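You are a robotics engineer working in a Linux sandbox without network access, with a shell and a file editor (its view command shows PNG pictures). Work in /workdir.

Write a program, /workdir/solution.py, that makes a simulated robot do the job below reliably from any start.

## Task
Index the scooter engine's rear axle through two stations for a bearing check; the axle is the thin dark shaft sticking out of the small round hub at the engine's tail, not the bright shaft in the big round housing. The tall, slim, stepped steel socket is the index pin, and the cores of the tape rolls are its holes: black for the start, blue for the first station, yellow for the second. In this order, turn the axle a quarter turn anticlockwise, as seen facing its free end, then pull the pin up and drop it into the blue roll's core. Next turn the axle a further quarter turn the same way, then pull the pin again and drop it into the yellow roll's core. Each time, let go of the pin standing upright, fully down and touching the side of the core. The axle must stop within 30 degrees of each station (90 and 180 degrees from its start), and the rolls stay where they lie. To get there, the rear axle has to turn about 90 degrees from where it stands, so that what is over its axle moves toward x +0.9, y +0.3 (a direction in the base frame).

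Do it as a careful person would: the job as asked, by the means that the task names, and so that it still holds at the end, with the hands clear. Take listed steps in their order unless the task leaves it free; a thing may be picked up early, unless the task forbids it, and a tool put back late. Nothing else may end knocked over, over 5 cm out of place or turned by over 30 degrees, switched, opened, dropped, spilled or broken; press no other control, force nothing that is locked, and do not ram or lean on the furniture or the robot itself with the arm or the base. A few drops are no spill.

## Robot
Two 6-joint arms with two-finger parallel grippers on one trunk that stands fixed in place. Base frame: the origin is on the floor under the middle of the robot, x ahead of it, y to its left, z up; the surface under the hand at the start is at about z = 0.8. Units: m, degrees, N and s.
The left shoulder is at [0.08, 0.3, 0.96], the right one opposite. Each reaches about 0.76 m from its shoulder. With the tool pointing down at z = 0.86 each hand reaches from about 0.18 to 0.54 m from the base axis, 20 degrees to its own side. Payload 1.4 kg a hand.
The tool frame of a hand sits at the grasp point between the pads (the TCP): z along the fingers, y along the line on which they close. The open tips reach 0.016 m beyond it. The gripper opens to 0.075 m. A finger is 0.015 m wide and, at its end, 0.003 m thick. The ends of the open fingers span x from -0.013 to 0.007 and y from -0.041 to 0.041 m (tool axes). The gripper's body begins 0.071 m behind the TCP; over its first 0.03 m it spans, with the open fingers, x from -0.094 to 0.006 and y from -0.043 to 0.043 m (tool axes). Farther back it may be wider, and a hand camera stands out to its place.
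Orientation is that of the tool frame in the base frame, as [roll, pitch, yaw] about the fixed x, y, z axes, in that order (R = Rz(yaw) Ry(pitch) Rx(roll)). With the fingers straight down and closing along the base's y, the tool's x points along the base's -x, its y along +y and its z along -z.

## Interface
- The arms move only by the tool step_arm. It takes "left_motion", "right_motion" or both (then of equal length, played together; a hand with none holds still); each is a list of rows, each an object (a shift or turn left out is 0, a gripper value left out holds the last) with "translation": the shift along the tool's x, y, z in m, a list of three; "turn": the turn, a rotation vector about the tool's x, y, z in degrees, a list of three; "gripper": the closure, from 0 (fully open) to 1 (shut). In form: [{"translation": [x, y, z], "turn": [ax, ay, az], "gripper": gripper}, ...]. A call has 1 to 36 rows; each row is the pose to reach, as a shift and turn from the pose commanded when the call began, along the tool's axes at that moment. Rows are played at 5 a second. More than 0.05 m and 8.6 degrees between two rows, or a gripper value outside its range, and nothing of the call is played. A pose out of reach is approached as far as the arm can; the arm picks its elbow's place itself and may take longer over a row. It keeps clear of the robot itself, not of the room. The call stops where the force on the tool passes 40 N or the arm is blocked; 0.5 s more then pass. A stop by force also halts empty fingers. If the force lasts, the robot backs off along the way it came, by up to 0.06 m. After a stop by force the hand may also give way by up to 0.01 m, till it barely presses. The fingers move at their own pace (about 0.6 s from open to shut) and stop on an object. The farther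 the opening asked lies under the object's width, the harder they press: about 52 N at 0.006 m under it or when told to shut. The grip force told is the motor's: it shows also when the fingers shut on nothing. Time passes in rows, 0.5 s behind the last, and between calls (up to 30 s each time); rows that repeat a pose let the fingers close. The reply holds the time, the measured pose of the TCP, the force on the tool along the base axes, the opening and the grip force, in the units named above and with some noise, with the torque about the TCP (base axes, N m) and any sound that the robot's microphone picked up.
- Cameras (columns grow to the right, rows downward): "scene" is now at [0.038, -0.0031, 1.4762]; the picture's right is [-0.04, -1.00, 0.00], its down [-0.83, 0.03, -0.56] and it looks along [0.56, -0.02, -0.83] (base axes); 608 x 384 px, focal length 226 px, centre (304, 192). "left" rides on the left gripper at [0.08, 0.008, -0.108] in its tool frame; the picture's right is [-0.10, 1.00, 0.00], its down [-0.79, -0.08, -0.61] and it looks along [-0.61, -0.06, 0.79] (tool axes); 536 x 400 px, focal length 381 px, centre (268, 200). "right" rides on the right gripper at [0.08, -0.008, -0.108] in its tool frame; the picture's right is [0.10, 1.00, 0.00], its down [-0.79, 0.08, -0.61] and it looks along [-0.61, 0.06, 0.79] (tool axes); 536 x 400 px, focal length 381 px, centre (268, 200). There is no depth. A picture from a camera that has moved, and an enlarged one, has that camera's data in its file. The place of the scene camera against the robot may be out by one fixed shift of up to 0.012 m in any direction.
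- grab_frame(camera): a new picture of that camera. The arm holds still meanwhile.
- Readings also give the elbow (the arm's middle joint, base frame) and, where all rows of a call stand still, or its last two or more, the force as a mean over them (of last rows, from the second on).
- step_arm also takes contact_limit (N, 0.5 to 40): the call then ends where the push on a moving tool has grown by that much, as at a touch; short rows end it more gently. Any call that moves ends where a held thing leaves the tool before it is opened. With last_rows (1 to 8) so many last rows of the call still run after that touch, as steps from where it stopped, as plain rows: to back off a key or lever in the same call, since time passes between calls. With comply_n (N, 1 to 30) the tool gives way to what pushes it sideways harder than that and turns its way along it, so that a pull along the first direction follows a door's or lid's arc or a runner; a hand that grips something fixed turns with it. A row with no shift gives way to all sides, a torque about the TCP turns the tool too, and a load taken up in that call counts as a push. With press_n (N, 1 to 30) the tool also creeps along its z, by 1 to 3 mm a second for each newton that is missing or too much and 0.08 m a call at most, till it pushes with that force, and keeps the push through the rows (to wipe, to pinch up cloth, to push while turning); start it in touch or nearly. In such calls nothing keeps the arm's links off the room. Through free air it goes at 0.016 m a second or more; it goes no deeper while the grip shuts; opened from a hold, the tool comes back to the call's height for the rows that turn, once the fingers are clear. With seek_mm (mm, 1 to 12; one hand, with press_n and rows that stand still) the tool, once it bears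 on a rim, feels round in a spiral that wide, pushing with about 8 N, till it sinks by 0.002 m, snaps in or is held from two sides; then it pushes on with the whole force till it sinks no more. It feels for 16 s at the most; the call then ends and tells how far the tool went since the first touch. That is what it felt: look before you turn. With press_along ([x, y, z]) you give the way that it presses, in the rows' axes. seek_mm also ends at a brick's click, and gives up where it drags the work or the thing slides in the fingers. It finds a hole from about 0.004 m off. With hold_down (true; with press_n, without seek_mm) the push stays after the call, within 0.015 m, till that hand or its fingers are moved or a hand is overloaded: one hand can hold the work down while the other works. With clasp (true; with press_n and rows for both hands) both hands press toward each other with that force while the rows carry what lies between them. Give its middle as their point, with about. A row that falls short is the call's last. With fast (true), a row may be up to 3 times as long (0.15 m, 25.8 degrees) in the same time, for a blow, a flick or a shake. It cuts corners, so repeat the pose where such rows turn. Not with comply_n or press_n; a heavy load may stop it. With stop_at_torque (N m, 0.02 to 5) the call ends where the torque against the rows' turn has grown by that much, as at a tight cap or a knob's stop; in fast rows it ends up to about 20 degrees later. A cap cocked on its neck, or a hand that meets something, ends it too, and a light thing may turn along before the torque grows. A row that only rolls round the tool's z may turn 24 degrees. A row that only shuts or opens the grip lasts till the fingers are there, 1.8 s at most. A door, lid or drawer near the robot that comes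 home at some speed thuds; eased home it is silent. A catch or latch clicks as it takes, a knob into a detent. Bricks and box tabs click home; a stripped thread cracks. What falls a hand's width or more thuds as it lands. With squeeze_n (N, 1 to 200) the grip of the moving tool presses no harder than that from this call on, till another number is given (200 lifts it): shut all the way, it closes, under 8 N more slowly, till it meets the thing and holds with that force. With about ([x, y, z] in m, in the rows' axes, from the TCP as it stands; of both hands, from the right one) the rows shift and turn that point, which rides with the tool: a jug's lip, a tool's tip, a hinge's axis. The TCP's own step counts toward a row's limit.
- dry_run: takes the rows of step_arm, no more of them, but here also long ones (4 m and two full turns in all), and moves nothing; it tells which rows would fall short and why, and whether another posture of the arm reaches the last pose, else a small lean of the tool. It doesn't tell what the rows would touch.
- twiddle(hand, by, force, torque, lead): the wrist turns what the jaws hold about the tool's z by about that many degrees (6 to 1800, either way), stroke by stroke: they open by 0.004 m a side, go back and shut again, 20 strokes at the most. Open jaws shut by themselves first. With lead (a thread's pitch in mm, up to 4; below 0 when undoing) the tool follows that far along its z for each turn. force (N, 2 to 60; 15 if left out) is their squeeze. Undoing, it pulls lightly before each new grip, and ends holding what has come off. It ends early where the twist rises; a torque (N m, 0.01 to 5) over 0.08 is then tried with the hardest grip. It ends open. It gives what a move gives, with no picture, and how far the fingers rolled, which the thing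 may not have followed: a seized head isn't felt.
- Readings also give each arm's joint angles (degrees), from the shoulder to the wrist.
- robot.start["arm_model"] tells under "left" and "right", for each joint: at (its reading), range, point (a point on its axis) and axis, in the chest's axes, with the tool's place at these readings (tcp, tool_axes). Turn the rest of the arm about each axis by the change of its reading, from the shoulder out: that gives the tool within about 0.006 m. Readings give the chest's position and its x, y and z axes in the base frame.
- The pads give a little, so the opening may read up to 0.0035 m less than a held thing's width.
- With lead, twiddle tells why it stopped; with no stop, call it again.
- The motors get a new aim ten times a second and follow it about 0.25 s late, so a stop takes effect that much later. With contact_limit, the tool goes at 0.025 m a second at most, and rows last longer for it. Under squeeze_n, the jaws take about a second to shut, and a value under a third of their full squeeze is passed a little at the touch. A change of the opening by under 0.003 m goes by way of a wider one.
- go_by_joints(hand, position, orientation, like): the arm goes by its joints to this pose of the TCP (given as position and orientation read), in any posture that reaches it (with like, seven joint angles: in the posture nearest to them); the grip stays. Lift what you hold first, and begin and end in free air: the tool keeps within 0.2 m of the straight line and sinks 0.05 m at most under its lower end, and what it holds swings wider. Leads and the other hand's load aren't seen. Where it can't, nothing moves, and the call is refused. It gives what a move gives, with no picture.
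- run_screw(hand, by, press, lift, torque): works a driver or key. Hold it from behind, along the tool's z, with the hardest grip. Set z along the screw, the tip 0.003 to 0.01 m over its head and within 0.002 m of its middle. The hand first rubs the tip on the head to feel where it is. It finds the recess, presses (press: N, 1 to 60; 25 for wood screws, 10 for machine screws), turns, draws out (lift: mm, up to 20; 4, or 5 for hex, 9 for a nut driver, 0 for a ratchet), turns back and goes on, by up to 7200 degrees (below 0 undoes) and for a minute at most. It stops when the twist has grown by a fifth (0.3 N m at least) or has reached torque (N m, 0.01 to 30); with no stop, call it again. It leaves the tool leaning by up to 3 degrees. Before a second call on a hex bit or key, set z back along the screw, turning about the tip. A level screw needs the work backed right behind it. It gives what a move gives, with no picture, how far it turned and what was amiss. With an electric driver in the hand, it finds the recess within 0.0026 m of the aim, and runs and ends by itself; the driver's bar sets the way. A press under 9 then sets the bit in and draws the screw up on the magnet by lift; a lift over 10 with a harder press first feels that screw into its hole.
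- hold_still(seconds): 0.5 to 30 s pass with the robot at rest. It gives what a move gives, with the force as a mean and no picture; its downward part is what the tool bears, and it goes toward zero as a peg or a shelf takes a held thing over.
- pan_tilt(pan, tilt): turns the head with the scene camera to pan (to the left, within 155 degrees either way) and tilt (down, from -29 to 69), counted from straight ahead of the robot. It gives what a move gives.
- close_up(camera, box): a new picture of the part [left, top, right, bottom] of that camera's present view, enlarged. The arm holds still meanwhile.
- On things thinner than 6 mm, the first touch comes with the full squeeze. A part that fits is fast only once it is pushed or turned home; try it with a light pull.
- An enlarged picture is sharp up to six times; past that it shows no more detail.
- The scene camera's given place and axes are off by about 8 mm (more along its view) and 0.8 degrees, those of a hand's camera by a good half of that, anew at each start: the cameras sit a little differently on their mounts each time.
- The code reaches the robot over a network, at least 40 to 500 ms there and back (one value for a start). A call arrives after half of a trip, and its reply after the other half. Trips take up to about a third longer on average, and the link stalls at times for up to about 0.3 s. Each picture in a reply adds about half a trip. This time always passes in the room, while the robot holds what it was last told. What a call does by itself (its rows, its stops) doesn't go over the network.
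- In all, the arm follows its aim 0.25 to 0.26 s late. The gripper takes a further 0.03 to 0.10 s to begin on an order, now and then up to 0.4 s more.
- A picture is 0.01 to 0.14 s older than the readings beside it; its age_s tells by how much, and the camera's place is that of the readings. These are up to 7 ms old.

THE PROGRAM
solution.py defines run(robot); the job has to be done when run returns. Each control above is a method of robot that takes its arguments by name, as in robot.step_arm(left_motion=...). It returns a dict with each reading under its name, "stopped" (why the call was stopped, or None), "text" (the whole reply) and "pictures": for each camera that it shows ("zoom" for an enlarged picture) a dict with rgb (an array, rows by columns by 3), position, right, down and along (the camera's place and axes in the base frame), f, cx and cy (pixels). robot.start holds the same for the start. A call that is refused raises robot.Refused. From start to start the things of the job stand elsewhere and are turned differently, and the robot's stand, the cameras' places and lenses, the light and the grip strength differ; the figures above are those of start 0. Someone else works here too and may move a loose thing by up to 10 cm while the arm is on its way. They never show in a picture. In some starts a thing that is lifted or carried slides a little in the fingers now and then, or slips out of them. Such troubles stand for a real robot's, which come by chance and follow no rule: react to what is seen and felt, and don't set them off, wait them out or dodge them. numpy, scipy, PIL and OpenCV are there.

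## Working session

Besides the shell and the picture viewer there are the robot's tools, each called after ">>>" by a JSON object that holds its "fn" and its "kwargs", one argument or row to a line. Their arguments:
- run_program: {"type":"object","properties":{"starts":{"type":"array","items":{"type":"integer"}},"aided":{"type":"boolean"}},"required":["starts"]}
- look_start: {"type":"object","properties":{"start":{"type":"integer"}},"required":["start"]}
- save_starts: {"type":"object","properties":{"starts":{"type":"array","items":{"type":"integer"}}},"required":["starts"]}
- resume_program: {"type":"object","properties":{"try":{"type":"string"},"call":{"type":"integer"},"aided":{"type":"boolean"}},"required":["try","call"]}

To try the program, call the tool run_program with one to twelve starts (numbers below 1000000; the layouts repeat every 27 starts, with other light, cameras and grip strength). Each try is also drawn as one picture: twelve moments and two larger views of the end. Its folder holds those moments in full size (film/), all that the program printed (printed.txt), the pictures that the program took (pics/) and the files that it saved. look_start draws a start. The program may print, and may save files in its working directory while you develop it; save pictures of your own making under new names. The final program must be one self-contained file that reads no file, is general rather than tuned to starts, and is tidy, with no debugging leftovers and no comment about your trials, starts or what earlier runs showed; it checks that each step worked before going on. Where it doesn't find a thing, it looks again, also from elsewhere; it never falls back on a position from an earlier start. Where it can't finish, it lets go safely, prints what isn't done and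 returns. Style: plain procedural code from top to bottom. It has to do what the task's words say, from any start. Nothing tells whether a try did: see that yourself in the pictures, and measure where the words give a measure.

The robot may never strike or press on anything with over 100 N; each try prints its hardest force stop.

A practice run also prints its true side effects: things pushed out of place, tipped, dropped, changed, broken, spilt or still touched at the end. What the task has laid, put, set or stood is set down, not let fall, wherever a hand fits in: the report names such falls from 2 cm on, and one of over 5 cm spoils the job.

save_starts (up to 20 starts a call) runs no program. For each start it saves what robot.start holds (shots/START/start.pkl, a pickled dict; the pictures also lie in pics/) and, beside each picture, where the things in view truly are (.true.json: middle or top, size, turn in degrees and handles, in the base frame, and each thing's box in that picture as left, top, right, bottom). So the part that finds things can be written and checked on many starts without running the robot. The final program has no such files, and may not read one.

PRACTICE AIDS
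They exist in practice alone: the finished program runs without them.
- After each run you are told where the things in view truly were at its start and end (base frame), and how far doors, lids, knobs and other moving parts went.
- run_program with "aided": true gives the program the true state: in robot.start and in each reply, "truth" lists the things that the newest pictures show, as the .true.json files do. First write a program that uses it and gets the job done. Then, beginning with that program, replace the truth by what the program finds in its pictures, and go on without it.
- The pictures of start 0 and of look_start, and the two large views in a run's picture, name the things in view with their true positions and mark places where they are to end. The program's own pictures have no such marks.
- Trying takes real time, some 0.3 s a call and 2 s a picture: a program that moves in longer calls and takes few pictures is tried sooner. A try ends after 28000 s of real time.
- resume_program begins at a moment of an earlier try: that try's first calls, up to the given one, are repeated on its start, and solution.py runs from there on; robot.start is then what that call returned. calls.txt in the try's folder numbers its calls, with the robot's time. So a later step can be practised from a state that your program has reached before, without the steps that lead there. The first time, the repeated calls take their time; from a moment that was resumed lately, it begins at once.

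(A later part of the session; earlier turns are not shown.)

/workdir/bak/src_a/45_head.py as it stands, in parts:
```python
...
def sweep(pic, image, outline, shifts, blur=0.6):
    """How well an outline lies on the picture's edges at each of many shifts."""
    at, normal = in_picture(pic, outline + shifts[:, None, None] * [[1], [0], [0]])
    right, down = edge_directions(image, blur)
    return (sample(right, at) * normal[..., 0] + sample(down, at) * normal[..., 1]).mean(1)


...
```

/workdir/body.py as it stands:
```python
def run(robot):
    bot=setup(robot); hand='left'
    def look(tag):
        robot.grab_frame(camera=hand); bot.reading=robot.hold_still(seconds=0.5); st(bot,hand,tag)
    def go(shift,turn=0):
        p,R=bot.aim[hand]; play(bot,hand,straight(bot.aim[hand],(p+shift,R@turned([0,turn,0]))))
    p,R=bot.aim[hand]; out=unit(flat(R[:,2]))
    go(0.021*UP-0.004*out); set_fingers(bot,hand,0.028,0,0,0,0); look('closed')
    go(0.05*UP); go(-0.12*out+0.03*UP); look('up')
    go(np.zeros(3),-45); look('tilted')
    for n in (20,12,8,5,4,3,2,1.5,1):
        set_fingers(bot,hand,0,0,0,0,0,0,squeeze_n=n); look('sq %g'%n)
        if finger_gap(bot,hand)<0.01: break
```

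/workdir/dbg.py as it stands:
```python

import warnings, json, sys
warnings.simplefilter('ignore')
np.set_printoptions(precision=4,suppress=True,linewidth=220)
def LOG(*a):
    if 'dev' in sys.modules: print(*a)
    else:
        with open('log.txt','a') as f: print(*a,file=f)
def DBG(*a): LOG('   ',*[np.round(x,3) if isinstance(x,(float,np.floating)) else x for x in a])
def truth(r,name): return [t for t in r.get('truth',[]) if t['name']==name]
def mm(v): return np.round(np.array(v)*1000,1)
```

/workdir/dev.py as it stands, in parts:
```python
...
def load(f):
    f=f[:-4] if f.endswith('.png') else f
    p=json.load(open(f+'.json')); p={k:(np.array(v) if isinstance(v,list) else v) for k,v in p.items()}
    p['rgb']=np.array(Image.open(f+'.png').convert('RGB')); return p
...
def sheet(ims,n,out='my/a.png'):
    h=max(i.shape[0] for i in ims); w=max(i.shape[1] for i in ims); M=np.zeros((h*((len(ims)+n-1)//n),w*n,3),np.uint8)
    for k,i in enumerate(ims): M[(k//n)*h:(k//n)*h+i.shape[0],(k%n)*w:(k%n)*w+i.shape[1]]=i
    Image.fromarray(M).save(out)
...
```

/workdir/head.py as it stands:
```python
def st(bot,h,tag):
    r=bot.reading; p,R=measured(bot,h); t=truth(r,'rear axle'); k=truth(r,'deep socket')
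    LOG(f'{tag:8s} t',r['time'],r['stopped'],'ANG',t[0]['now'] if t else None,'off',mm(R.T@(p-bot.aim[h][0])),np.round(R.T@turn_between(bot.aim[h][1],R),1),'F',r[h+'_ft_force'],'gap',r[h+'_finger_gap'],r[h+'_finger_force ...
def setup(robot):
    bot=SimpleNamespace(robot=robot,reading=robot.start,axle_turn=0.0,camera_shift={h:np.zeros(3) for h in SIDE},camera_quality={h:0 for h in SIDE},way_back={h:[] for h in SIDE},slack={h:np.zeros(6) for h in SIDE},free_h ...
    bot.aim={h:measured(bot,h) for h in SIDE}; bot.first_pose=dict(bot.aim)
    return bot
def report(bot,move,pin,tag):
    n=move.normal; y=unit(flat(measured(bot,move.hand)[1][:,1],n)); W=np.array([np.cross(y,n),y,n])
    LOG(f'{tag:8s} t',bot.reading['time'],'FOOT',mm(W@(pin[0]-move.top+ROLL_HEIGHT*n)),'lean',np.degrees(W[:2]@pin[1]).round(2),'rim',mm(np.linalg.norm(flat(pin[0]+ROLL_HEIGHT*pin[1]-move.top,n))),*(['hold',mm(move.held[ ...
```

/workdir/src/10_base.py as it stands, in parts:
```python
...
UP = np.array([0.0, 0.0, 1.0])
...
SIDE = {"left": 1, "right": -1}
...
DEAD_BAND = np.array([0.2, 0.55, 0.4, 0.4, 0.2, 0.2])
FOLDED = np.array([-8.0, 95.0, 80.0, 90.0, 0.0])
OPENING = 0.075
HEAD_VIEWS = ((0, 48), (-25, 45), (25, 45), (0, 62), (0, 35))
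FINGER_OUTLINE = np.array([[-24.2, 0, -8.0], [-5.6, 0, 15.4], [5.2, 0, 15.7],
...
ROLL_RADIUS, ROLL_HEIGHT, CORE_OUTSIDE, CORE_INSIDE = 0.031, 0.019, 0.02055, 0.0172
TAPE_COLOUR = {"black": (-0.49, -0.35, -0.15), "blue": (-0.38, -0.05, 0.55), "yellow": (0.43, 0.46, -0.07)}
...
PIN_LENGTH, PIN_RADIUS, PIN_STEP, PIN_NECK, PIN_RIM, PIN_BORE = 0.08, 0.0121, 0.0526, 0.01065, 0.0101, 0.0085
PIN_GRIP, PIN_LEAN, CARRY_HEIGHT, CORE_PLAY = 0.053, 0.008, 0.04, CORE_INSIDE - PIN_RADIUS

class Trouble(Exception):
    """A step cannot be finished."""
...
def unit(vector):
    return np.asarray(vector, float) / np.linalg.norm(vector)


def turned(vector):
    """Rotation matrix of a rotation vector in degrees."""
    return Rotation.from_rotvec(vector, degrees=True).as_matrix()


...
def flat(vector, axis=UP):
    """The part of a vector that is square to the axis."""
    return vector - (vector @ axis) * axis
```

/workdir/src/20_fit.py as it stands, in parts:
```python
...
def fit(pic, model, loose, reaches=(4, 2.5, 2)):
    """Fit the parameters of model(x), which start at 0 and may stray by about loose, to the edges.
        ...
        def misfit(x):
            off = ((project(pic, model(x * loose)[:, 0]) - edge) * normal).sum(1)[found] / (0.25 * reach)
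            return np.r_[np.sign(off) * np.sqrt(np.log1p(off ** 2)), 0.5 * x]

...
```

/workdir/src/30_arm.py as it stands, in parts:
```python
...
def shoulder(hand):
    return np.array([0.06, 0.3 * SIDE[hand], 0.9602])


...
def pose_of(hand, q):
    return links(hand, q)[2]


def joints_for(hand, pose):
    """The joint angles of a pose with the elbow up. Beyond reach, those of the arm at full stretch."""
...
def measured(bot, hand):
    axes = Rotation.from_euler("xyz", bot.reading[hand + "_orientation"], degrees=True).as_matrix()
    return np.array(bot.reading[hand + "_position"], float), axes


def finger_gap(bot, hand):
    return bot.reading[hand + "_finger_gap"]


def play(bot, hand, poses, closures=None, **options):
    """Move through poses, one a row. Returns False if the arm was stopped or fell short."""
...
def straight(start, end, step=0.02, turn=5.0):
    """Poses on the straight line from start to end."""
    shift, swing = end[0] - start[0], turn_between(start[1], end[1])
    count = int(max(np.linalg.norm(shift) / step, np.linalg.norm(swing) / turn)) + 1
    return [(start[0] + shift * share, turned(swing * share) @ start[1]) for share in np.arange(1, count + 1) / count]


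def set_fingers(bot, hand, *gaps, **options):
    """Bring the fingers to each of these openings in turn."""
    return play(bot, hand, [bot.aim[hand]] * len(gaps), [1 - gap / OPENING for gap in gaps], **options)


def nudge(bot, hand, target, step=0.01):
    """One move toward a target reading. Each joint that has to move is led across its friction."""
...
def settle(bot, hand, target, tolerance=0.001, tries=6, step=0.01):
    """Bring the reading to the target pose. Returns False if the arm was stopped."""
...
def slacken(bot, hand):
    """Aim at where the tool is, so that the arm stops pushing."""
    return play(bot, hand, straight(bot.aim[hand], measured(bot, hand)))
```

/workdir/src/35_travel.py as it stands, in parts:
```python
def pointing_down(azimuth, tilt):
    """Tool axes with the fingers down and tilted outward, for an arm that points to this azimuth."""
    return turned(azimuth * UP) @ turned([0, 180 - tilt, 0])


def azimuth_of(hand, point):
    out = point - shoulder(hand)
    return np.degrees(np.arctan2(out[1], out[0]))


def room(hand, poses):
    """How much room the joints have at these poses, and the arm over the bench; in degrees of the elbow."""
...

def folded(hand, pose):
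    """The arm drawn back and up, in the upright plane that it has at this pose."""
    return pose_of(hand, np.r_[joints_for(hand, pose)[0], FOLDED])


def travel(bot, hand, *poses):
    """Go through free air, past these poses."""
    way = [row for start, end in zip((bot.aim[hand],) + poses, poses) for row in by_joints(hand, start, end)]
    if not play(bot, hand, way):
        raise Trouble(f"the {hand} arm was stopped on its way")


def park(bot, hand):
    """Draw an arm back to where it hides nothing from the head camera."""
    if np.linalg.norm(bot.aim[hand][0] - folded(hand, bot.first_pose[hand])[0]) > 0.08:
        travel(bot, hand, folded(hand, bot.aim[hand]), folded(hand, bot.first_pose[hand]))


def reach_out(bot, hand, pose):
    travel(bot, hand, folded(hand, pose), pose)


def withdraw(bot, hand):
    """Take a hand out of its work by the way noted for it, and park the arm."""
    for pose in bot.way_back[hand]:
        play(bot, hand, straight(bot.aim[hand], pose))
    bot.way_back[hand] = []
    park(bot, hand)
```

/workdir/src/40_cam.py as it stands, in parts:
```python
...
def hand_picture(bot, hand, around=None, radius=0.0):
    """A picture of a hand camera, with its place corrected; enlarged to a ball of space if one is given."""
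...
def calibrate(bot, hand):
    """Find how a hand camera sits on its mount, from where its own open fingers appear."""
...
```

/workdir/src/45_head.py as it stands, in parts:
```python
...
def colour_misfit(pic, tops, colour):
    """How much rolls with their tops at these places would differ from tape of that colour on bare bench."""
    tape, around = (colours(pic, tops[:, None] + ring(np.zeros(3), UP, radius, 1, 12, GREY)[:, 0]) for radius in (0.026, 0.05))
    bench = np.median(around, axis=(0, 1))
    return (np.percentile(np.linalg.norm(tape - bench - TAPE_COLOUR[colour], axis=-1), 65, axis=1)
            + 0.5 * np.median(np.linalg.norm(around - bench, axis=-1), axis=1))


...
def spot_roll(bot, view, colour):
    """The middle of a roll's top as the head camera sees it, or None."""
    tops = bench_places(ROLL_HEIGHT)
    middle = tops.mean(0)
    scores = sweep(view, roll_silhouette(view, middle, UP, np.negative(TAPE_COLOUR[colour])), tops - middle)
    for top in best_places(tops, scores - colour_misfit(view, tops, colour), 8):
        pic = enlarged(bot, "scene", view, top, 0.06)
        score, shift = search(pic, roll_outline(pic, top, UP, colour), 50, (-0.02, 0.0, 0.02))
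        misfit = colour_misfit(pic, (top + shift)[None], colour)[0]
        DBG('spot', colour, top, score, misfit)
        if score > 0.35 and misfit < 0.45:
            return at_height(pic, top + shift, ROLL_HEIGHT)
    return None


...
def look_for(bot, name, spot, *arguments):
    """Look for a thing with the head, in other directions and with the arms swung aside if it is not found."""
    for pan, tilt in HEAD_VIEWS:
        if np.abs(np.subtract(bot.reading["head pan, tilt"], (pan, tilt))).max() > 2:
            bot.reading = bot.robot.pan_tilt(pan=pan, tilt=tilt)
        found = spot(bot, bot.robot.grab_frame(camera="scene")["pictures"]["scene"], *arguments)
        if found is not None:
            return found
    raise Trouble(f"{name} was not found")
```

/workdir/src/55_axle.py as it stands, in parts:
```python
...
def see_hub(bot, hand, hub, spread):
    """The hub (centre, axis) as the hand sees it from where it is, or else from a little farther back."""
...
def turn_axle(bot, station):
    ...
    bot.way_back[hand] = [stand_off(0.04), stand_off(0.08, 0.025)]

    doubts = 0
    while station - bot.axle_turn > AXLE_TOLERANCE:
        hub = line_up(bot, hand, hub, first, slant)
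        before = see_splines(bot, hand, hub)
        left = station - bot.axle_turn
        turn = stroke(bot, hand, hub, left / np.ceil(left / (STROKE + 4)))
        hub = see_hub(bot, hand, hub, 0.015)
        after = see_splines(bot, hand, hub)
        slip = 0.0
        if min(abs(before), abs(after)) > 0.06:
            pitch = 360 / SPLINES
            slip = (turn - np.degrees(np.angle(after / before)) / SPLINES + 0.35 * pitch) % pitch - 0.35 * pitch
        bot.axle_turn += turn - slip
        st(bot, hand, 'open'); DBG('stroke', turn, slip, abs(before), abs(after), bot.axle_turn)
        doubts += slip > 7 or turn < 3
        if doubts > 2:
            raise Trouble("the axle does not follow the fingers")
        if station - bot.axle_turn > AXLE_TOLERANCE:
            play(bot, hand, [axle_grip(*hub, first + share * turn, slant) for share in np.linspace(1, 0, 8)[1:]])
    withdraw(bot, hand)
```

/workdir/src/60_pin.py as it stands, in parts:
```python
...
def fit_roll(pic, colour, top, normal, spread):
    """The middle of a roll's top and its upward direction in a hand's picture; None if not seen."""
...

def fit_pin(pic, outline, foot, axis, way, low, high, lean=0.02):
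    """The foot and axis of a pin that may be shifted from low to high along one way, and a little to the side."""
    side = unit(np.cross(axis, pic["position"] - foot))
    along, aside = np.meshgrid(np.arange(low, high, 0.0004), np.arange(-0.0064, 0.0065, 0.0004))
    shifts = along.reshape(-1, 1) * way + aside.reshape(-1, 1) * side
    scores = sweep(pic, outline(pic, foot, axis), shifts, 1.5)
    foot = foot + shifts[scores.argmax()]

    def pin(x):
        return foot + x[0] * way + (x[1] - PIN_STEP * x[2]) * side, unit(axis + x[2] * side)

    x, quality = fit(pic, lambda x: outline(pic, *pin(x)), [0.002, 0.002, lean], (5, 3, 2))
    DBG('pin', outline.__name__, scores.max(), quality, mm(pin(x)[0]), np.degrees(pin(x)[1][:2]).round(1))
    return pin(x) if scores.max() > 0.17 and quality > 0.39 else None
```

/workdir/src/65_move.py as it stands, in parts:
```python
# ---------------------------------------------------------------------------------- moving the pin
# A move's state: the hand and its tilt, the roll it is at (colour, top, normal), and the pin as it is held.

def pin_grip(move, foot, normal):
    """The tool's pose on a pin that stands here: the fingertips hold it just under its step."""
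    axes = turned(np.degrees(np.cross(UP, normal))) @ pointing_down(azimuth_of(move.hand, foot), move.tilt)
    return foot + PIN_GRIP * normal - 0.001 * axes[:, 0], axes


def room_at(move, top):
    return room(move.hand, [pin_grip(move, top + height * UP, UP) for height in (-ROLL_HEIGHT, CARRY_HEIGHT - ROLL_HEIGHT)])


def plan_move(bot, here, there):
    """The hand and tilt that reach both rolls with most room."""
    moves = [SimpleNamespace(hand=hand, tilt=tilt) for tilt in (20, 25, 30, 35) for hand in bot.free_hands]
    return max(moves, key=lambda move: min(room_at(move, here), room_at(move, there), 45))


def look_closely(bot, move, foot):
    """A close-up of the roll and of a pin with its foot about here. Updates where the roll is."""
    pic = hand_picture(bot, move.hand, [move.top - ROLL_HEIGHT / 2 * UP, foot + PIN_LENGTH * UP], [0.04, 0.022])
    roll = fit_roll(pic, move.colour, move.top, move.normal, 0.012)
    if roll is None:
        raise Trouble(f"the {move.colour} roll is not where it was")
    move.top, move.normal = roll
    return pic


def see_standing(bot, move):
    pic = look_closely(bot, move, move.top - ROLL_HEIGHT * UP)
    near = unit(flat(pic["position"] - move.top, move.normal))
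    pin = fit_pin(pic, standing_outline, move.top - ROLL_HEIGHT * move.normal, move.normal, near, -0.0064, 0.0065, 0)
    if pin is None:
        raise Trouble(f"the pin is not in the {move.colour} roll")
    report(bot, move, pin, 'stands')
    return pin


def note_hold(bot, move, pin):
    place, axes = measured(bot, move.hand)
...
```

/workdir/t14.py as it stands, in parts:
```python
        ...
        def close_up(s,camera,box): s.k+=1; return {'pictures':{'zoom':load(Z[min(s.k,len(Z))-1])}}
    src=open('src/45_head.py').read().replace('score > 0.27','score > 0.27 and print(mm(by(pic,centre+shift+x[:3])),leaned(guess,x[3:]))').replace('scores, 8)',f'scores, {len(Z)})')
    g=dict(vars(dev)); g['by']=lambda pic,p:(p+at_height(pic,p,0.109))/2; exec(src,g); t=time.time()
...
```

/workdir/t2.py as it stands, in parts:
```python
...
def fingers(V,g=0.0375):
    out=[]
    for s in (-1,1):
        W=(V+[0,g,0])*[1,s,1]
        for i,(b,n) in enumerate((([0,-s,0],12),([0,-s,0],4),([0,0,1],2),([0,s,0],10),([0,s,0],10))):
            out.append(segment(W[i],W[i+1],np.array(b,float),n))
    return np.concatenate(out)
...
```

>>> {"fn": "resume_program", "kwargs": {
  "try": "017_start14",
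  "call": 242,
  "aided": true
}}

```text
start 14: the program ran to its end; ended at 288 s after 38 calls; force stops 0; side effects: deep socket is still touched; picture: runs/021_start14/film.png
truly, at the start (base frame, m): rear axle middle [0.708, -0.137, 0.909], turned to 0.0 degrees (shut 0.0, open 360.0); deep socket middle [0.4, 0.2, 0.84], turned -90.0 degrees; insulating tape middle [0.343, 0.106, 0.809], turned -162.0 degrees; insulating tape middle [0.39, -0.057, 0.809], turned -94.0 degrees; lighter flint wheel middle [0.276, -0.487, 0.865], turned to -0.0 degrees (shut 0.0, open 360.0); lighter gas key middle [0.271, -0.489, 0.859], slid to -0.0 (shut 0.0, open 0.003); lighter middle [0.279, -0.487, 0.834], turned -165.0 degrees; engine spark plug middle [0.354, -0.346, 1.173], turned to 0.0 degrees (shut 0.0, open 360.0); centre stand middle [0.362, -0.306, 0.905], turned to -0.0 degrees (shut 85.0, open 0.0); crankcase bolt middle [0.406, -0.283, 1.082], turned -161.0 degrees; insulating tape middle [0.4, 0.2, 0.809], turned -90.0 degrees; clear box lid middle [0.331, -0.653, 0.854], turned to 69.0 degrees (shut 0.0, open 170.0); ratchet middle [0.388, -0.572, 0.811], turned 129.0 degrees; crankcase bolt middle [0.452, -0.257, 1.145], turned -161.0 degrees; clear plastic box middle [0.313, -0.67, 0.811], turned 132.0 degrees; crankshaft middle [0.464, -0.228, 1.063], turned to 0.0 degrees (shut 0.0, open 360.0)
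truly, at the end (base frame, m): rear axle middle [0.708, -0.137, 0.909], turned to 188.1 degrees (shut 0.0, open 360.0); deep socket middle [0.325, 0.026, 0.925], turned -128.0 degrees; insulating tape middle [0.39, -0.057, 0.809], turned -94.0 degrees; lighter flint wheel middle [0.276, -0.487, 0.865], turned to -0.0 degrees (shut 0.0, open 360.0); lighter gas key middle [0.271, -0.489, 0.859], slid to -0.0 (shut 0.0, open 0.003); lighter middle [0.279, -0.487, 0.834], turned -165.0 degrees; engine spark plug middle [0.354, -0.346, 1.173], turned to 0.0 degrees (shut 0.0, open 360.0); centre stand middle [0.362, -0.306, 0.905], turned to -0.0 degrees (shut 85.0, open 0.0); grey hose middle [0.534, -0.058, 0.844]; clear box lid middle [0.331, -0.653, 0.854], turned to 69.0 degrees (shut 0.0, open 170.0); ratchet middle [0.388, -0.572, 0.811], turned 129.0 degrees; clear plastic box middle [0.313, -0.67, 0.811], turned 132.0 degrees; crankshaft middle [0.464, -0.228, 1.063], turned to 0.0 degrees (shut 0.0, open 360.0); ratchet reversing lever middle [0.424, -0.63, 0.81], turned to 25.0 degrees (shut -25.0, open 25.0); crankcase bolt middle [0.485, -0.282, 1.182], turned -161.0 degrees; ratchet socket middle [0.447, -0.615, 0.811], turned to 0.0 degrees (shut 0.0, open 360.0)
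truly, parts that move: rear axle turns from 0 (shut) to 360 (open) degrees: 0 at the start, 0 to 188.1 on the way, 188.1 at the end; lighter flint wheel turns from 0 (shut) to 360 (open) degrees: -0 at the start, -0 to -0 on the way, -0 at the end; lighter gas key slides from 0 (shut) to 3 (open) mm: -0 at the start, -0 to -0 on the way, -0 at the end; engine spark plug turns from 0 (shut) to 360 (open) degrees: 0 at the start, 0 to 0 on the way, 0 at the end; centre stand turns from 85 (shut) to 0 (open) degrees: -0 at the start, -0 to -0 on the way, -0 at the end; clear box lid turns from 0 (shut) to 170 (open) degrees: 69 at the start, 69 to 69 on the way, 69 at the end; crankshaft turns from 0 (shut) to 360 (open) degrees: 0 at the start, 0 to 0 on the way, 0 at the end; pliers handle turns from -3 (shut) to 28 (open) degrees: -0 at the start, -0 to -0 on the way, -0 at the end
```

```bash
cd /workdir && d=$(ls -d runs/021*); cat $d/log.txt | sed -E 's/ off \[.*\] F / F /; s/None ANG 188.1//; s/\[\[0.3.*//' | cut -c1-130; python - <<'E'
from dev import *
fs=sorted(glob.glob('runs/021*/pics/*_left.png'))
sheet([cv2.resize((255*(load(f)['rgb']/255.)**0.6).astype(np.uint8),None,fx=0.45,fy=0.45,interpolation=cv2.INTER_AREA) for f in fs],6)
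E
```

```text
closed   t 252.9  F [-2.9, 2.3, -0.3] gap 0.023 51.1 [0.393, -0.053, 0.841] 0 
up       t 257.1  F [2.5, -3.5, -0.1] gap 0.023 51.1 [0.316, 0.036, 0.923] 1 
tilted   t 260.8  F [1.1, -2.9, -0.3] gap 0.023 51.2 [0.326, 0.026, 0.924] 43 
sq 20    t 263.7  F [0.6, -2.3, -0.5] gap 0.0235 22.5 [0.326, 0.026, 0.924] 43 
sq 12    t 266.6  F [2.5, -2.0, -1.1] gap 0.0235 11.1 [0.326, 0.027, 0.924] 43 
sq 8     t 269.5  F [2.3, -2.2, 0.5] gap 0.0235 10.9 [0.326, 0.027, 0.924] 43 
sq 5     t 272.4  F [2.2, -1.8, -0.2] gap 0.0238 5.9 [0.326, 0.027, 0.924] 43 
sq 4     t 275.3  F [1.0, -1.8, -0.4] gap 0.0238 6.0 [0.326, 0.027, 0.924] 43 
sq 3     t 278.4  F [1.0, -2.0, -0.1] gap 0.0238 6.5 [0.326, 0.027, 0.924] 43 
sq 2     t 281.3  F [1.8, -1.0, -0.8] gap 0.024 5.1 [0.326, 0.027, 0.924] 43 
sq 1.5   t 284.2  F [0.8, -1.4, -0.2] gap 0.024 5.1 [0.326, 0.027, 0.924] 43 
sq 1     t 287.6  F [1.7, -0.4, -3.4] gap 0.024 5.0 [0.325, 0.026, 0.925] 44 
```

View /workdir/my/a.png

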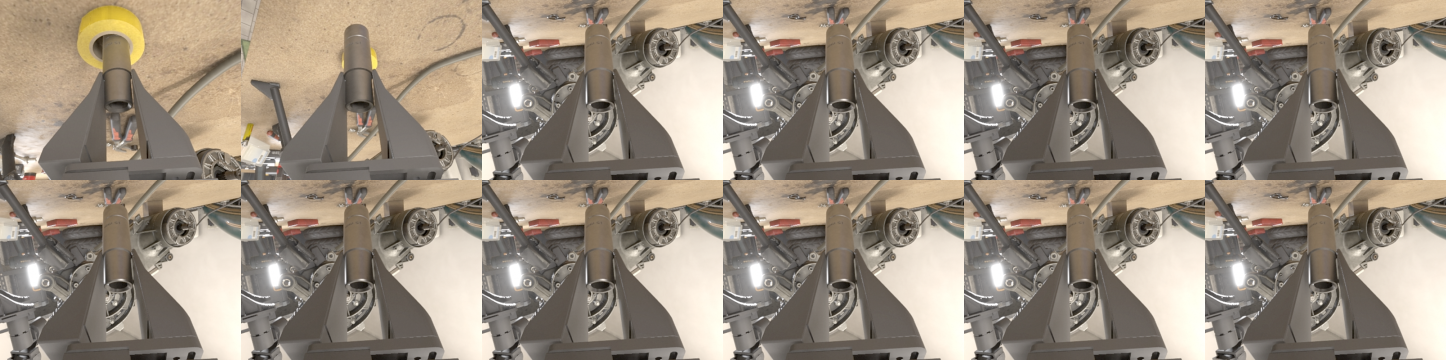

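```bash
cd /workdir && grep "pin standing" runs/020_start14/log.txt | cut -c1-50 | tr '\n' ';' && python - <<'E'
def sub(f,*pairs):
    s=open(f).read()
    for a,b in pairs:
        assert a in s,(f,a); s=s.replace(a,b)
    open(f,'w').write(s)
sub('src/10_base.py',
 ("FOLDED = np.array([-8.0, 95.0, 80.0, 90.0, 0.0])\nOPENING = 0.075\n","FOLDED, TUCKED, PARKED = (-8, 95, 80, 90, 0), (-30, 118, 80, 90, 0), -30\nOPENING, FINGERTIP, PAD = 0.075, 0.0157, 0.01\n"),
 ("PIN_GRIP, PIN_LEAN, CARRY_HEIGHT, CORE_PLAY = 0.053, 0.008, 0.04, CORE_INSIDE - PIN_RADIUS","PIN_GRIP, CARRY_HEIGHT, CORE_PLAY = 0.0435, 0.038, CORE_INSIDE - PIN_RADIUS"))
s=open('src/35_travel.py').read()
a=s.index('def folded'); b=s.index('def travel'); c=s.index('def park'); d=s.index('def withdraw')
s=s[:a]+'''def drawn_in(hand, pose, posture):
    """The arm in this posture, in the upright plane that it has at the pose."""
    return pose_of(hand, np.r_[joints_for(hand, pose)[0], posture])


'''+s[b:c]+'''def park(bot, hand):
    """Tuck an arm away, clear of the other arm and of the head camera's view."""
    now, parked = bot.aim[hand], pose_of(hand, np.r_[PARKED, TUCKED])
    if np.linalg.norm(now[0] - parked[0]) > 0.02:
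        travel(bot, hand, drawn_in(hand, now, FOLDED), drawn_in(hand, now, TUCKED), parked)


def reach_out(bot, hand, pose):
    travel(bot, hand, drawn_in(hand, pose, TUCKED), drawn_in(hand, pose, FOLDED), pose)


'''+s[d:]
open('src/35_travel.py','w').write(s)
sub('src/45_head.py',
 ("axis=-1), 65, axis=1)","axis=-1), 45, axis=1)"),
 ('''        misfit = colour_misfit(pic, (top + shift)[None], colour)[0]
        DBG('spot', colour, top, score, misfit)
        if score > 0.35 and misfit < 0.45:
''','''        misfit = {name: colour_misfit(pic, (top + shift)[None], name)[0] for name in TAPE_COLOUR}
        DBG('spot', colour, top, score, np.round(list(misfit.values()), 2))
        if score > 0.38 and misfit[colour] == min(misfit.values()) < 0.5:
'''),
 ('"""Look for a thing with the head, in other directions and with the arms swung aside if it is not found."""','"""Look for a thing with the head, in other directions too if it is not found."""'))
sub('src/55_axle.py',
 ('''        hub = see_hub(bot, hand, hub, 0.015)
        after''','''        bot.axle_turn += turn
        hub = see_hub(bot, hand, hub, 0.015)
        after'''),("bot.axle_turn += turn - slip","bot.axle_turn -= slip"))
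s=open('src/60_pin.py').read()
s=s[:s.index('def fit_pin')]+'''def fit_pin(pic, outline, foot, axis, way, low, high, aside):
    """The foot of a pin that may be shifted from low to high along one way and a little aside, and how well it fits."""
    ways = np.array([way, unit(np.cross(axis, pic["position"] - foot))])
    shifts = np.stack(np.meshgrid(np.arange(low, high, 0.0004), np.arange(-aside, aside + 1e-6, 0.0004)), -1).reshape(-1, 2)
    scores = sweep(pic, outline(pic, foot, axis), shifts @ ways, 1.5) - 5 * np.minimum(np.abs(shifts[:, 0]), 0.004)
    foot = foot + shifts[scores.argmax()] @ ways
    x, quality = fit(pic, lambda x: outline(pic, foot + x @ ways, axis), [0.001, 0.001], (4, 2.5, 2))
    DBG('pin', outline.__name__, scores.max(), quality, mm(foot + x @ ways), np.degrees(axis[:2]).round(1))
    return foot + x @ ways, quality
'''
open('src/60_pin.py','w').write(s)
open('src/65_move.py','w').write('''# ---------------------------------------------------------------------------------- moving the pin
# A move's state: the hand and its tilt, and the roll that it is at (colour, top, normal).

def pin_grip(move, point, normal):
    """The tool's pose with its pads round this point of an upright pin."""
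    axes = turned(np.degrees(np.cross(UP, normal))) @ pointing_down(azimuth_of(move.hand, point), move.tilt)
    return point - PAD * axes[:, 2], axes


def stand_off(move, top, back, rise):
    """The tool's pose behind and above the grip on a pin in this roll."""
    place, axes = pin_grip(move, top + (PIN_GRIP - ROLL_HEIGHT + rise) * UP, UP)
    return place - back * unit(flat(axes[:, 2])), axes


def room_at(move, top):
    return room(move.hand, [stand_off(move, top, 0, rise) for rise in (0, CARRY_HEIGHT)])


def plan_move(bot, here, there):
    """The hand and tilt that reach both places with enough room, as near to the usual tilt as can be."""
    moves = [SimpleNamespace(hand=hand, tilt=tilt) for tilt in (20, 25, 15, 30, 10, 35) for hand in bot.free_hands]
    return max(moves, key=lambda move: min(room_at(move, here), room_at(move, there), 38))


def find_roll(bot, move, colour, top):
    """Find a roll with the hand's camera: from where the hand is, or else from farther back."""
    for spread in (0.04, 0.08, 0.12):
        roll = fit_roll(hand_picture(bot, move.hand), colour, top, move.normal, spread)
        if roll is not None:
            move.colour, (move.top, move.normal) = colour, roll
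            return
        place, axes = bot.aim[move.hand]
        play(bot, move.hand, straight((place, axes), (place - 0.035 * unit(flat(axes[:, 2])), axes), 0.015))
    raise Trouble(f"the hand did not find the {colour} roll")


def look_closely(bot, move, foot):
    """A close-up of the roll and of a pin with its foot about here. Updates where the roll is."""
    for _ in range(2):
        pic = hand_picture(bot, move.hand, [move.top - ROLL_HEIGHT / 2 * UP, foot + PIN_LENGTH * UP], [0.04, 0.022])
        roll = fit_roll(pic, move.colour, move.top, move.normal, 0.014)
        if roll is not None:
            move.top, move.normal = roll
            return pic
    raise Trouble(f"the {move.colour} roll is not where it was")


def see_standing(bot, move):
    """The foot of the pin that stands in the roll."""
    pic = look_closely(bot, move, move.top - ROLL_HEIGHT * UP)
    near = unit(flat(pic["position"] - move.top, move.normal))
    foot, quality = fit_pin(pic, standing_outline, move.top - ROLL_HEIGHT * move.normal, move.normal, near, -0.0064, 0.0065, 0.0064)
    if quality < 0.36:
        raise Trouble(f"the pin does not stand in the {move.colour} roll")
    report(bot, move, (foot, move.normal), 'stands')
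    return foot


def note_hold(bot, hand, foot, axis):
    """Note how the pin sits in the tool's axes. The fingers keep it midway between them."""
    place, axes = measured(bot, hand)
    bot.hold[hand] = (foot - place) @ axes * [1, 0, 1], unit(axis @ axes * [1, 0, 1])


def held_pin(bot, hand):
    """The foot and axis of the pin in the fingers."""
    if finger_gap(bot, hand) < PIN_NECK:
        raise Trouble("the pin has slipped out of the fingers")
    place, axes = measured(bot, hand)
    return place + axes @ bot.hold[hand][0], axes @ bot.hold[hand][1]


def see_held(bot, move):
    """Look at the roll, and at whether the pin has slid. Returns the foot's height and its way out of the core's middle."""
    foot, axis = held_pin(bot, move.hand)
    pic = look_closely(bot, move, foot)
    outline = lifted_outline if (foot - move.top) @ move.normal > -0.002 else pin_outline
    slide = 0.016 if finger_gap(bot, move.hand) > PIN_RADIUS + PIN_NECK - 0.001 else 0.036
    foot, _ = fit_pin(pic, outline, foot, axis, axis, -slide, 0.004, 0.0016)
    note_hold(bot, move.hand, foot, axis)
    report(bot, move, (foot, axis), 'held')
    return (foot - move.top) @ move.normal + ROLL_HEIGHT, np.linalg.norm(flat(foot - move.top, move.normal))


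def hold_at(bot, move, top, height, aside=0.0):
    """The tool's pose with the held pin upright over a roll, its foot at this height and so far aside."""
    foot, axis = held_pin(bot, move.hand)
    place, axes = measured(bot, move.hand)
    swing = turned((azimuth_of(move.hand, top) - azimuth_of(move.hand, foot)) * move.normal)
    swing = turned(np.degrees(np.cross(swing @ axis, move.normal))) @ swing
    return top + (height - ROLL_HEIGHT) * move.normal + swing @ (place - foot + aside * axes[:, 1]), swing @ axes


def close_on_pin(bot, hand, foot, axis):
    set_fingers(bot, hand, 0.04, 0.032, 0.028, 0, 0, 0, 0, 0)
    st(bot, hand, 'closed')
    if abs(finger_gap(bot, hand) - 2 * PIN_RADIUS) > 0.005:
        raise Trouble("the fingers did not get hold of the pin")
    note_hold(bot, hand, foot, axis)


def open_from_pin(bot, hand):
    slacken(bot, hand)
    set_fingers(bot, hand, *np.linspace(0.02, 0.032, 8), 0.045, OPENING)
    bot.hold[hand] = None
    st(bot, hand, 'open')


def pull_pin(bot, move):
    """Grip the standing pin and pull it up."""
    hand = move.hand
    for _ in range(5):
        foot = see_standing(bot, move)
        grip = pin_grip(move, foot + PIN_GRIP * move.normal, move.normal)
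        if (np.abs((grip[0] - measured(bot, hand)[0]) @ grip[1]) < [0.003, 0.0015, 0.003]).all():
            break
        if not settle(bot, hand, grip, 0.0015, 2):
            raise Trouble("the hand met something at the pin")
    close_on_pin(bot, hand, see_standing(bot, move) if _ == 4 else foot, move.normal)
    for _ in range(4):
        settle(bot, hand, hold_at(bot, move, move.top, CARRY_HEIGHT), 0.003, 2)
        if see_held(bot, move)[0] > CARRY_HEIGHT - 0.005:
            return
    raise Trouble("the pin did not come up")


def carry_pin(bot, move, colour, top):
    """Carry the pin, low over the bench, to over the roll that lies about here."""
    hand = move.hand
    (place, axes), (aim, aim_axes) = measured(bot, hand), bot.aim[hand]
    to, to_axes = hold_at(bot, move, top - 0.001 * move.tilt * unit(flat(top - shoulder(hand))), CARRY_HEIGHT)
    swing = to_axes @ axes.T
    arrived = play(bot, hand, straight(bot.aim[hand], (to + swing @ (aim - place), swing @ aim_axes), 0.012))
    st(bot, hand, 'carried')
    held_pin(bot, hand)
    if not arrived:
        raise Trouble("the arm was stopped while it carried the pin")
    find_roll(bot, move, colour, top)
    settle(bot, hand, hold_at(bot, move, move.top, CARRY_HEIGHT - 0.003), 0.003, 2)


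def set_down(bot, move):
    """Lower the pin into the core, bring it to the side just over the bench, and go on down till it stands."""
    pushes = 0
    for step in range(24):
        height, off = see_held(bot, move)
        if height < 0.001 * max(pushes, 1):
            st(bot, move.hand, 'down')
            return
        if height > ROLL_HEIGHT - 0.002 and off > 0.003:
            goal = np.clip(height - 0.004, 0.026, 0.032), 0.0
        elif height > 0.006:
            goal = max(height - 0.008, 0.0035), np.interp(height, (0.012, 0.028), (CORE_PLAY / 2, 0.0))
        elif off < CORE_PLAY - 0.001 and step < 16:
            goal = 0.003, CORE_PLAY
        else:
            goal, pushes = (height - 0.003, CORE_PLAY), pushes + 1
        nudge(bot, move.hand, hold_at(bot, move, move.top, *goal))
    raise Trouble("the pin did not go down into the core")


def take_up_play(bot, move):
    """Close the last of the play between the standing pin and the core's side.

    A finger on the pin would only tip it, so a fingertip eases the roll against it by that little.
    """
    hand = move.hand

    def beside_roll(height):
        _, axes = pin_grip(move, move.top, move.normal)
        return move.top + (height - ROLL_HEIGHT) * move.normal - FINGERTIP * axes[:, 2] - 0.003 * side * axes[:, 1], axes

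    side = np.sign((see_standing(bot, move) - move.top) @ pin_grip(move, move.top, move.normal)[1][:, 1])
    settle(bot, hand, beside_roll(0.028), 0.0015, 3)
    see_standing(bot, move)
    for _ in range(4):
        if not settle(bot, hand, beside_roll(0.01), 0.002, 3):
            raise Trouble(f"the hand met something at the {move.colour} roll")
        off = flat(see_standing(bot, move) - move.top, move.normal)
        place, axes = measured(bot, hand)
        toward = side * axes[:, 1]
        play_left = max(np.sqrt(max(CORE_PLAY ** 2 - off @ off + (off @ toward) ** 2, 0)) - off @ toward, 0)
        gap = max(2 * (ROLL_RADIUS + (move.top - place) @ toward - play_left - 0.0015), 2 * ROLL_RADIUS)
        DBG('play', mm(play_left), 'gap', mm(gap), 'clear', mm(OPENING / 2 - ROLL_RADIUS - (move.top - place) @ toward), 'tip', mm((place + FINGERTIP * axes[:, 2] - move.top) @ move.normal + ROLL_HEIGHT))
        set_fingers(bot, hand, *np.linspace(OPENING - 0.003, min(gap, OPENING - 0.003), 16))
        set_fingers(bot, hand, OPENING, OPENING)
        st(bot, hand, 'pushed')
        if np.linalg.norm(flat(see_standing(bot, move) - move.top, move.normal)) > CORE_PLAY - 0.0001:
            hand_picture(bot, hand, move.top + CORE_INSIDE * toward, 0.01)
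            return
    raise Trouble("the pin does not touch the core's side")


def move_pin(bot, source, target):
    here = look_for(bot, f"the {source} roll", spot_roll, source)
    there = look_for(bot, f"the {target} roll", spot_roll, target)
    move = plan_move(bot, here, there)
    hand, move.normal = move.hand, UP
    DBG('move', hand, move.tilt, room_at(move, here), room_at(move, there))
    calibrate(bot, hand)
    reach_out(bot, hand, stand_off(move, here, 0.055, 0.07))
    st(bot, hand, 'hover')
    find_roll(bot, move, source, here)
    there = there + move.top - here
    settle(bot, hand, stand_off(move, move.top, 0.03, 0.035), 0.003, 1)
    bot.way_back[hand] = [stand_off(move, move.top, 0.03, 0.07)]
    pull_pin(bot, move)
    carry_pin(bot, move, target, there)
    bot.way_back[hand] = [stand_off(move, move.top, 0.03, 0.07)]
    set_down(bot, move)
    open_from_pin(bot, hand)
    take_up_play(bot, move)
    withdraw(bot, hand)


''')
sub('head.py',("free_hands=list(SIDE))","free_hands=list(SIDE),hold={h:None for h in SIDE})"),("mm(move.held[0]),np.degrees(move.held[1][:2])","mm(bot.hold[move.hand][0]),np.degrees(bot.hold[move.hand][1][:2])"))
open('body_pin.py','w').write('''def run(robot):
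    bot=setup(robot)
    try:
        for h in SIDE: park(bot,h)
        hub=look_for(bot,'axle',spot_hub); bot.free_hands=[hand for hand in SIDE if (bot.first_pose[hand][0] - hub[0]) @ hub[1] > -0.03]
        move_pin(bot,'black','blue'); move_pin(bot,'blue','yellow')
        st(bot,'left','end')
    except Trouble as t:
        print('TROUBLE',t); LOG('TROUBLE',t); robot.grab_frame(camera='scene'); robot.grab_frame(camera='left'); robot.grab_frame(camera='right')
''')
E
cp body_pin.py body.py; ./build.sh; python -c "import solution"
```

```text
    pin standing_outline 0.455 0.622 [394.9 -64.4 ;    pin standing_outline 0.372 0.466 [394.1 -64.9 ;    pin standing_outline 0.362 0.459 [393.9 -64.6 ;    pin standing_outline 0.329 0.426 [393.8 -64.7 ;    pin standing_outline 0.345 0.446 [393.5 -64.  ;    pin standing_outline 0.263 0.439 [393.8 -65.3 ;    pin standing_outline 0.296 0.48 [393.3 -64.9 8;    pin standing_outline 0.268 0.48 [392.2 -66.2 8;    pin standing_outline 0.308 0.507 [391.8 -65.6 ;    pin standing_outline 0.411 0.541 [393.9 -66.5 ;
```

>>> {"fn": "run_program", "kwargs": {
  "starts": [5,11],
  "aided": true
}}

```text
start 5: the program ran to its end; ended at 144 s after 100 calls; force stops 0; side effects: none; picture: runs/022_start5/film.png
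truly, at the start (base frame, m): rear axle middle [0.708, -0.237, 0.909], turned to 0.0 degrees (shut 0.0, open 360.0); deep socket middle [0.4, 0.1, 0.84], turned -90.0 degrees; insulating tape middle [0.356, -0.01, 0.809], turned -53.0 degrees; insulating tape middle [0.291, -0.122, 0.809], turned 176.0 degrees; grey hose middle [0.534, -0.158, 0.844]; centre stand middle [0.362, -0.406, 0.905], turned to -0.0 degrees (shut 85.0, open 0.0); gearbox cover middle [0.547, 0.389, 0.807], turned -86.0 degrees; long string of old sealant middle [0.454, -0.403, 0.802]; insulating tape middle [0.4, 0.1, 0.809], turned -90.0 degrees; grease brush middle [0.58, 0.19, 0.808], turned 2.0 degrees; water pump pliers middle [0.581, -0.384, 0.809], turned -90.0 degrees; piston middle [0.62, 0.24, 0.823], turned -70.0 degrees; pliers handle middle [0.578, -0.368, 0.81], turned to -0.0 degrees (shut -3.0, open 28.0); battery pack latch middle [0.545, 0.5, 0.831], turned to -0.0 degrees (shut 0.0, open 14.0); carburettor float bowl middle [0.65, 0.32, 0.813], turned -78.0 degrees; crankcase bolt middle [0.505, -0.341, 1.102], turned -161.0 degrees
truly, at the end (base frame, m): rear axle middle [0.708, -0.237, 0.909], turned to 0.0 degrees (shut 0.0, open 360.0); deep socket middle [0.292, -0.121, 0.84], turned -121.0 degrees; insulating tape middle [0.354, -0.008, 0.809], turned -54.0 degrees; insulating tape middle [0.287, -0.123, 0.809], turned 175.0 degrees; centre stand middle [0.362, -0.406, 0.905], turned to -0.0 degrees (shut 85.0, open 0.0); crankcase bolt middle [0.406, -0.383, 1.082], turned -161.0 degrees; engine spark plug middle [0.354, -0.446, 1.173], turned to 0.0 degrees (shut 0.0, open 360.0); lighter flint wheel middle [0.276, -0.587, 0.865], turned to -0.0 degrees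 (shut 0.0, open 360.0); lighter gas key middle [0.271, -0.589, 0.859], slid to -0.0 (shut 0.0, open 0.003); crankshaft middle [0.464, -0.328, 1.063], turned to 0.0 degrees (shut 0.0, open 360.0); lighter middle [0.279, -0.587, 0.834], turned -165.0 degrees; crankcase bolt middle [0.452, -0.357, 1.145], turned -161.0 degrees; crankcase bolt middle [0.505, -0.341, 1.102], turned -161.0 degrees; crankcase bolt middle [0.489, -0.346, 1.154], turned -161.0 degrees; long string of old sealant middle [0.454, -0.403, 0.802]; crankcase bolt middle [0.485, -0.382, 1.182], turned -161.0 degrees
truly, parts that move: rear axle turns from 0 (shut) to 360 (open) degrees: 0 at the start, 0 to 0 on the way, 0 at the end; centre stand turns from 85 (shut) to 0 (open) degrees: -0 at the start, -0 to -0 on the way, -0 at the end; pliers handle turns from -3 (shut) to 28 (open) degrees: -0 at the start, -0 to -0 on the way, -0 at the end; battery pack latch turns from 0 (shut) to 14 (open) degrees: -0 at the start, -0 to -0 on the way, -0 at the end; engine spark plug turns from 0 (shut) to 360 (open) degrees: 0 at the start, 0 to 0 on the way, 0 at the end; clear box lid turns from 0 (shut) to 170 (open) degrees: 69 at the start, 69 to 69 on the way, 69 at the end; crankshaft turns from 0 (shut) to 360 (open) degrees: 0 at the start, 0 to 0 on the way, 0 at the end; lighter flint wheel turns from 0 (shut) to 360 (open) degrees: -0 at the start, -0 to -0 on the way, -0 at the end

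start 11: the program ran to its end; ended at 113 s after 104 calls; force stops 0; side effects: none; picture: runs/022_start11/film.png
truly, at the start (base frame, m): rear axle middle [0.708, -0.087, 0.909], turned to 0.0 degrees (shut 0.0, open 360.0); deep socket middle [0.4, 0.25, 0.84], turned -90.0 degrees; insulating tape middle [0.362, 0.097, 0.809], turned 116.0 degrees; insulating tape middle [0.36, -0.008, 0.809], turned -27.0 degrees; lighter flint wheel middle [0.276, -0.437, 0.865], turned to -0.0 degrees (shut 0.0, open 360.0); lighter gas key middle [0.271, -0.439, 0.859], slid to -0.0 (shut 0.0, open 0.003); lighter middle [0.279, -0.437, 0.834], turned -165.0 degrees; engine spark plug middle [0.354, -0.296, 1.173], turned to 0.0 degrees (shut 0.0, open 360.0); insulating tape middle [0.4, 0.25, 0.809], turned -90.0 degrees; clear box lid middle [0.331, -0.603, 0.854], turned to 69.0 degrees (shut 0.0, open 170.0); centre stand middle [0.362, -0.256, 0.905], turned to -0.0 degrees (shut 85.0, open 0.0); ratchet middle [0.388, -0.522, 0.811], turned 129.0 degrees; clear plastic box middle [0.313, -0.62, 0.811], turned 132.0 degrees; ratchet socket middle [0.447, -0.565, 0.811], turned to 0.0 degrees (shut 0.0, open 360.0); impact driver middle [0.391, -0.75, 0.928], turned 103.0 degrees; grease brush middle [0.58, 0.34, 0.808], turned 2.0 degrees
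truly, at the end (base frame, m): rear axle middle [0.708, -0.087, 0.909], turned to 0.0 degrees (shut 0.0, open 360.0); deep socket middle [0.364, -0.003, 0.84], turned -129.0 degrees; insulating tape middle [0.362, 0.099, 0.809], turned 118.0 degrees; insulating tape middle [0.361, -0.007, 0.809], turned -27.0 degrees; lighter flint wheel middle [0.276, -0.437, 0.865], turned to -0.0 degrees (shut 0.0, open 360.0); lighter gas key middle [0.271, -0.439, 0.859], slid to -0.0 (shut 0.0, open 0.003); lighter middle [0.279, -0.437, 0.834], turned -165.0 degrees; centre stand middle [0.362, -0.256, 0.905], turned to -0.0 degrees (shut 85.0, open 0.0); engine spark plug middle [0.354, -0.296, 1.173], turned to 0.0 degrees (shut 0.0, open 360.0); insulating tape middle [0.4, 0.25, 0.809], turned -90.0 degrees; clear box lid middle [0.331, -0.603, 0.854], turned to 69.0 degrees (shut 0.0, open 170.0); ratchet middle [0.388, -0.522, 0.811], turned 129.0 degrees; crankshaft middle [0.464, -0.178, 1.063], turned to 0.0 degrees (shut 0.0, open 360.0); clear plastic box middle [0.313, -0.62, 0.811], turned 132.0 degrees; long string of old sealant middle [0.454, -0.253, 0.802]; short string of old sealant middle [0.461, -0.248, 0.802]
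truly, parts that move: rear axle turns from 0 (shut) to 360 (open) degrees: 0 at the start, 0 to 0 on the way, 0 at the end; lighter flint wheel turns from 0 (shut) to 360 (open) degrees: -0 at the start, -0 to -0 on the way, -0 at the end; lighter gas key slides from 0 (shut) to 3 (open) mm: -0 at the start, -0 to -0 on the way, -0 at the end; engine spark plug turns from 0 (shut) to 360 (open) degrees: 0 at the start, 0 to 0 on the way, 0 at the end; clear box lid turns from 0 (shut) to 170 (open) degrees: 69 at the start, 69 to 69 on the way, 69 at the end; centre stand turns from 85 (shut) to 0 (open) degrees: -0 at the start, -0 to -0 on the way, -0 at the end; ratchet socket turns from 0 (shut) to 360 (open) degrees: 0 at the start, 0 to 0 on the way, 0 at the end; crankshaft turns from 0 (shut) to 360 (open) degrees: 0 at the start, 0 to 0 on the way, 0 at the end
```

```bash
cd /workdir && cat > lg.sh <<'E'
#!/bin/bash
grep -v -E "^    (roll|pin|hub|spot|line|plan) |nudge" $1/log.txt | sed -E 's/ off \[.*\] F / F /; s/ None ANG/ A/; s/ F \[[^]]*\]//; s/  +/ /g; s/\[ /[/g' | cut -c1-140
E
./lg.sh runs/022_start5 | head -n 32; echo; ./lg.sh runs/022_start11 | tail -n 12
```

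```text
 move left 20 62.664 73.004
 calib left None [-0.1 1. 3.6] 0.987
hover t 19.9 A 0.0 gap 0.075 0.0 [0.4, 0.1, 0.84] 0 [[0.356, -0.01], [0.291, -0.122], [0.4, 0.1]]
stands t 22.6 FOOT [0.3 0.1 0. ] lean [-0. -0.] rim 0.3
stands t 26.2 FOOT [0.4 0.1 0. ] lean [-0. 0.] rim 0.4
stands t 27.9 FOOT [0.5 0.1 0. ] lean [-0. -0.] rim 0.5
closed t 31.8 A 0.0 gap 0.0232 59.8 [0.4, 0.1, 0.84] 0 [[0.356, -0.01], [0.291, -0.122], [0.4, 0.1]]
held t 34.4 FOOT [0.8 -0.8 37.3] lean [0.63 -0.05] rim 1.3 hold [15.7 -0. 51.6] [-19.4 0. ]
carried t 38.0 A 0.0 gap 0.0232 60.2 [0.343, 0.005, 0.882] 1 [[0.356, -0.01], [0.291, -0.122], [0.4, 0.1]]
held t 39.8 FOOT [-1.5 -0.7 33. ] lean [-0.2 -0. ] rim 1.7 hold [15.9 -0. 51.8] [-19.4 -0. ]
held t 41.7 FOOT [1.1 -0.8 26.6] lean [-0.45 0. ] rim 1.2 hold [16. -0. 52.] [-19.4 0. ]
held t 43.6 FOOT [0.3 -0.7 15.4] lean [0.07 -0.01] rim 0.7 hold [16.5 0. 53.4] [-19.4 0. ]
held t 45.2 FOOT [-1.5 0.1 10.6] lean [0.08 0.07] rim 1.5 hold [15.9 -0. 51.9] [-19.4 -0. ]
held t 46.8 FOOT [-0.3 1.8 3.9] lean [0.12 0.03] rim 1.8 hold [15.9 -0. 51.9] [-19.4 -0. ]
held t 48.5 FOOT [-0.8 5.2 2.4] lean [0.09 -0.2 ] rim 5.2 hold [16.1 -0. 52.2] [-19.4 0. ]
held t 50.1 FOOT [1. 4.7 -0.1] lean [-0.16 -0.1 ] rim 4.8 hold [16.1 -0. 52.3] [-19.4 -0. ]
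down t 50.1 A 0.0 gap 0.023 59.7 [0.359, -0.007, 0.84] 0 [[0.356, -0.01], [0.291, -0.122], [0.4, 0.1]]
open t 55.1 A 0.0 gap 0.075 0.1 [0.359, -0.006, 0.84] 0 [[0.356, -0.01], [0.291, -0.122], [0.4, 0.1]]
stands t 55.1 FOOT [-0.5 4.6 -0. ] lean [-0. -0.] rim 4.6
stands t 59.0 FOOT [-0.4 4.6 0. ] lean [-0. 0.] rim 4.6
stands t 62.1 FOOT [0. 4.6 0. ] lean [-0. -0.] rim 4.6
 play 0.5 gap 64.0 clear 3.5 tip 9.4
pushed t 69.1 A 0.0 gap 0.0745 0.0 [0.358, -0.008, 0.84] 0 [[0.354, -0.011], [0.291, -0.122], [0.4, 0.1]]
stands t 69.1 FOOT [1.3 5.2 0. ] lean [-0. -0.] rim 5.3
 move left 20 72.581 54.982
hover t 86.8 A 0.0 gap 0.0745 0.2 [0.358, -0.008, 0.84] 0 [[0.354, -0.011], [0.291, -0.122], [0.4, 0.1]]
stands t 89.4 FOOT [0.5 5.3 -0. ] lean [-0. 0.] rim 5.3
stands t 92.9 FOOT [0.9 5.2 0. ] lean [-0. 0.] rim 5.3
closed t 96.4 A 0.0 gap 0.0232 59.8 [0.358, -0.007, 0.84] 1 [[0.354, -0.01], [0.291, -0.122], [0.4, 0.1]]
held t 99.2 FOOT [2.4 -0.6 37. ] lean [0.23 0.11] rim 2.5 hold [13.6 -0. 49.4] [-19.5 0. ]
carried t 102.8 A 0.0 gap 0.0232 60.2 [0.284, -0.107, 0.882] 2 [[0.354, -0.008], [0.291, -0.122], [0.4, 0.1]]
held t 104.7 FOOT [-1.7 -0.4 36.4] lean [-0.54 -0.2 ] rim 2.0 hold [13.6 -0. 49.4] [-19.5 0. ]

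held t 88.3 FOOT [1.2 3.5 5.5] lean [-0.16 -0.32] rim 3.6 hold [15.1 0. 50.6] [-19.5 -0. ]
held t 89.5 FOOT [-1.3 5.4 3. ] lean [-0.54 -1.54] rim 5.1 hold [15.2 0. 50.8] [-19.5 -0. ]
held t 90.8 FOOT [-0.7 4.9 0.4] lean [0.56 0.87] rim 5.2 hold [15.1 0. 50.6] [-19.5 0. ]
down t 90.8 A 0.0 gap 0.0232 52.7 [0.364, -0.003, 0.84] 1 [[0.362, 0.099], [0.361, -0.007], [0.4, 0.25]]
open t 95.1 A 0.0 gap 0.0751 0.0 [0.364, -0.003, 0.84] 0 [[0.362, 0.099], [0.361, -0.007], [0.4, 0.25]]
stands t 95.1 FOOT [0.9 4.7 0. ] lean [0. 0.] rim 4.7
stands t 98.1 FOOT [0.2 4.8 -0. ] lean [0. -0.] rim 4.8
stands t 99.7 FOOT [-0. 4.9 0. ] lean [-0. 0.] rim 4.9
 play 0.2 gap 63.9 clear 3.8 tip 11.6
pushed t 105.9 A 0.0 gap 0.0751 0.1 [0.364, -0.003, 0.84] 0 [[0.362, 0.099], [0.361, -0.007], [0.4, 0.25]]
stands t 105.9 FOOT [0.1 5.1 0. ] lean [0. -0.] rim 5.1
end t 113.2 A 0.0 gap 0.0751 0.0 [0.364, -0.003, 0.84] 0 [[0.362, 0.099], [0.361, -0.007], [0.4, 0.25]]
```

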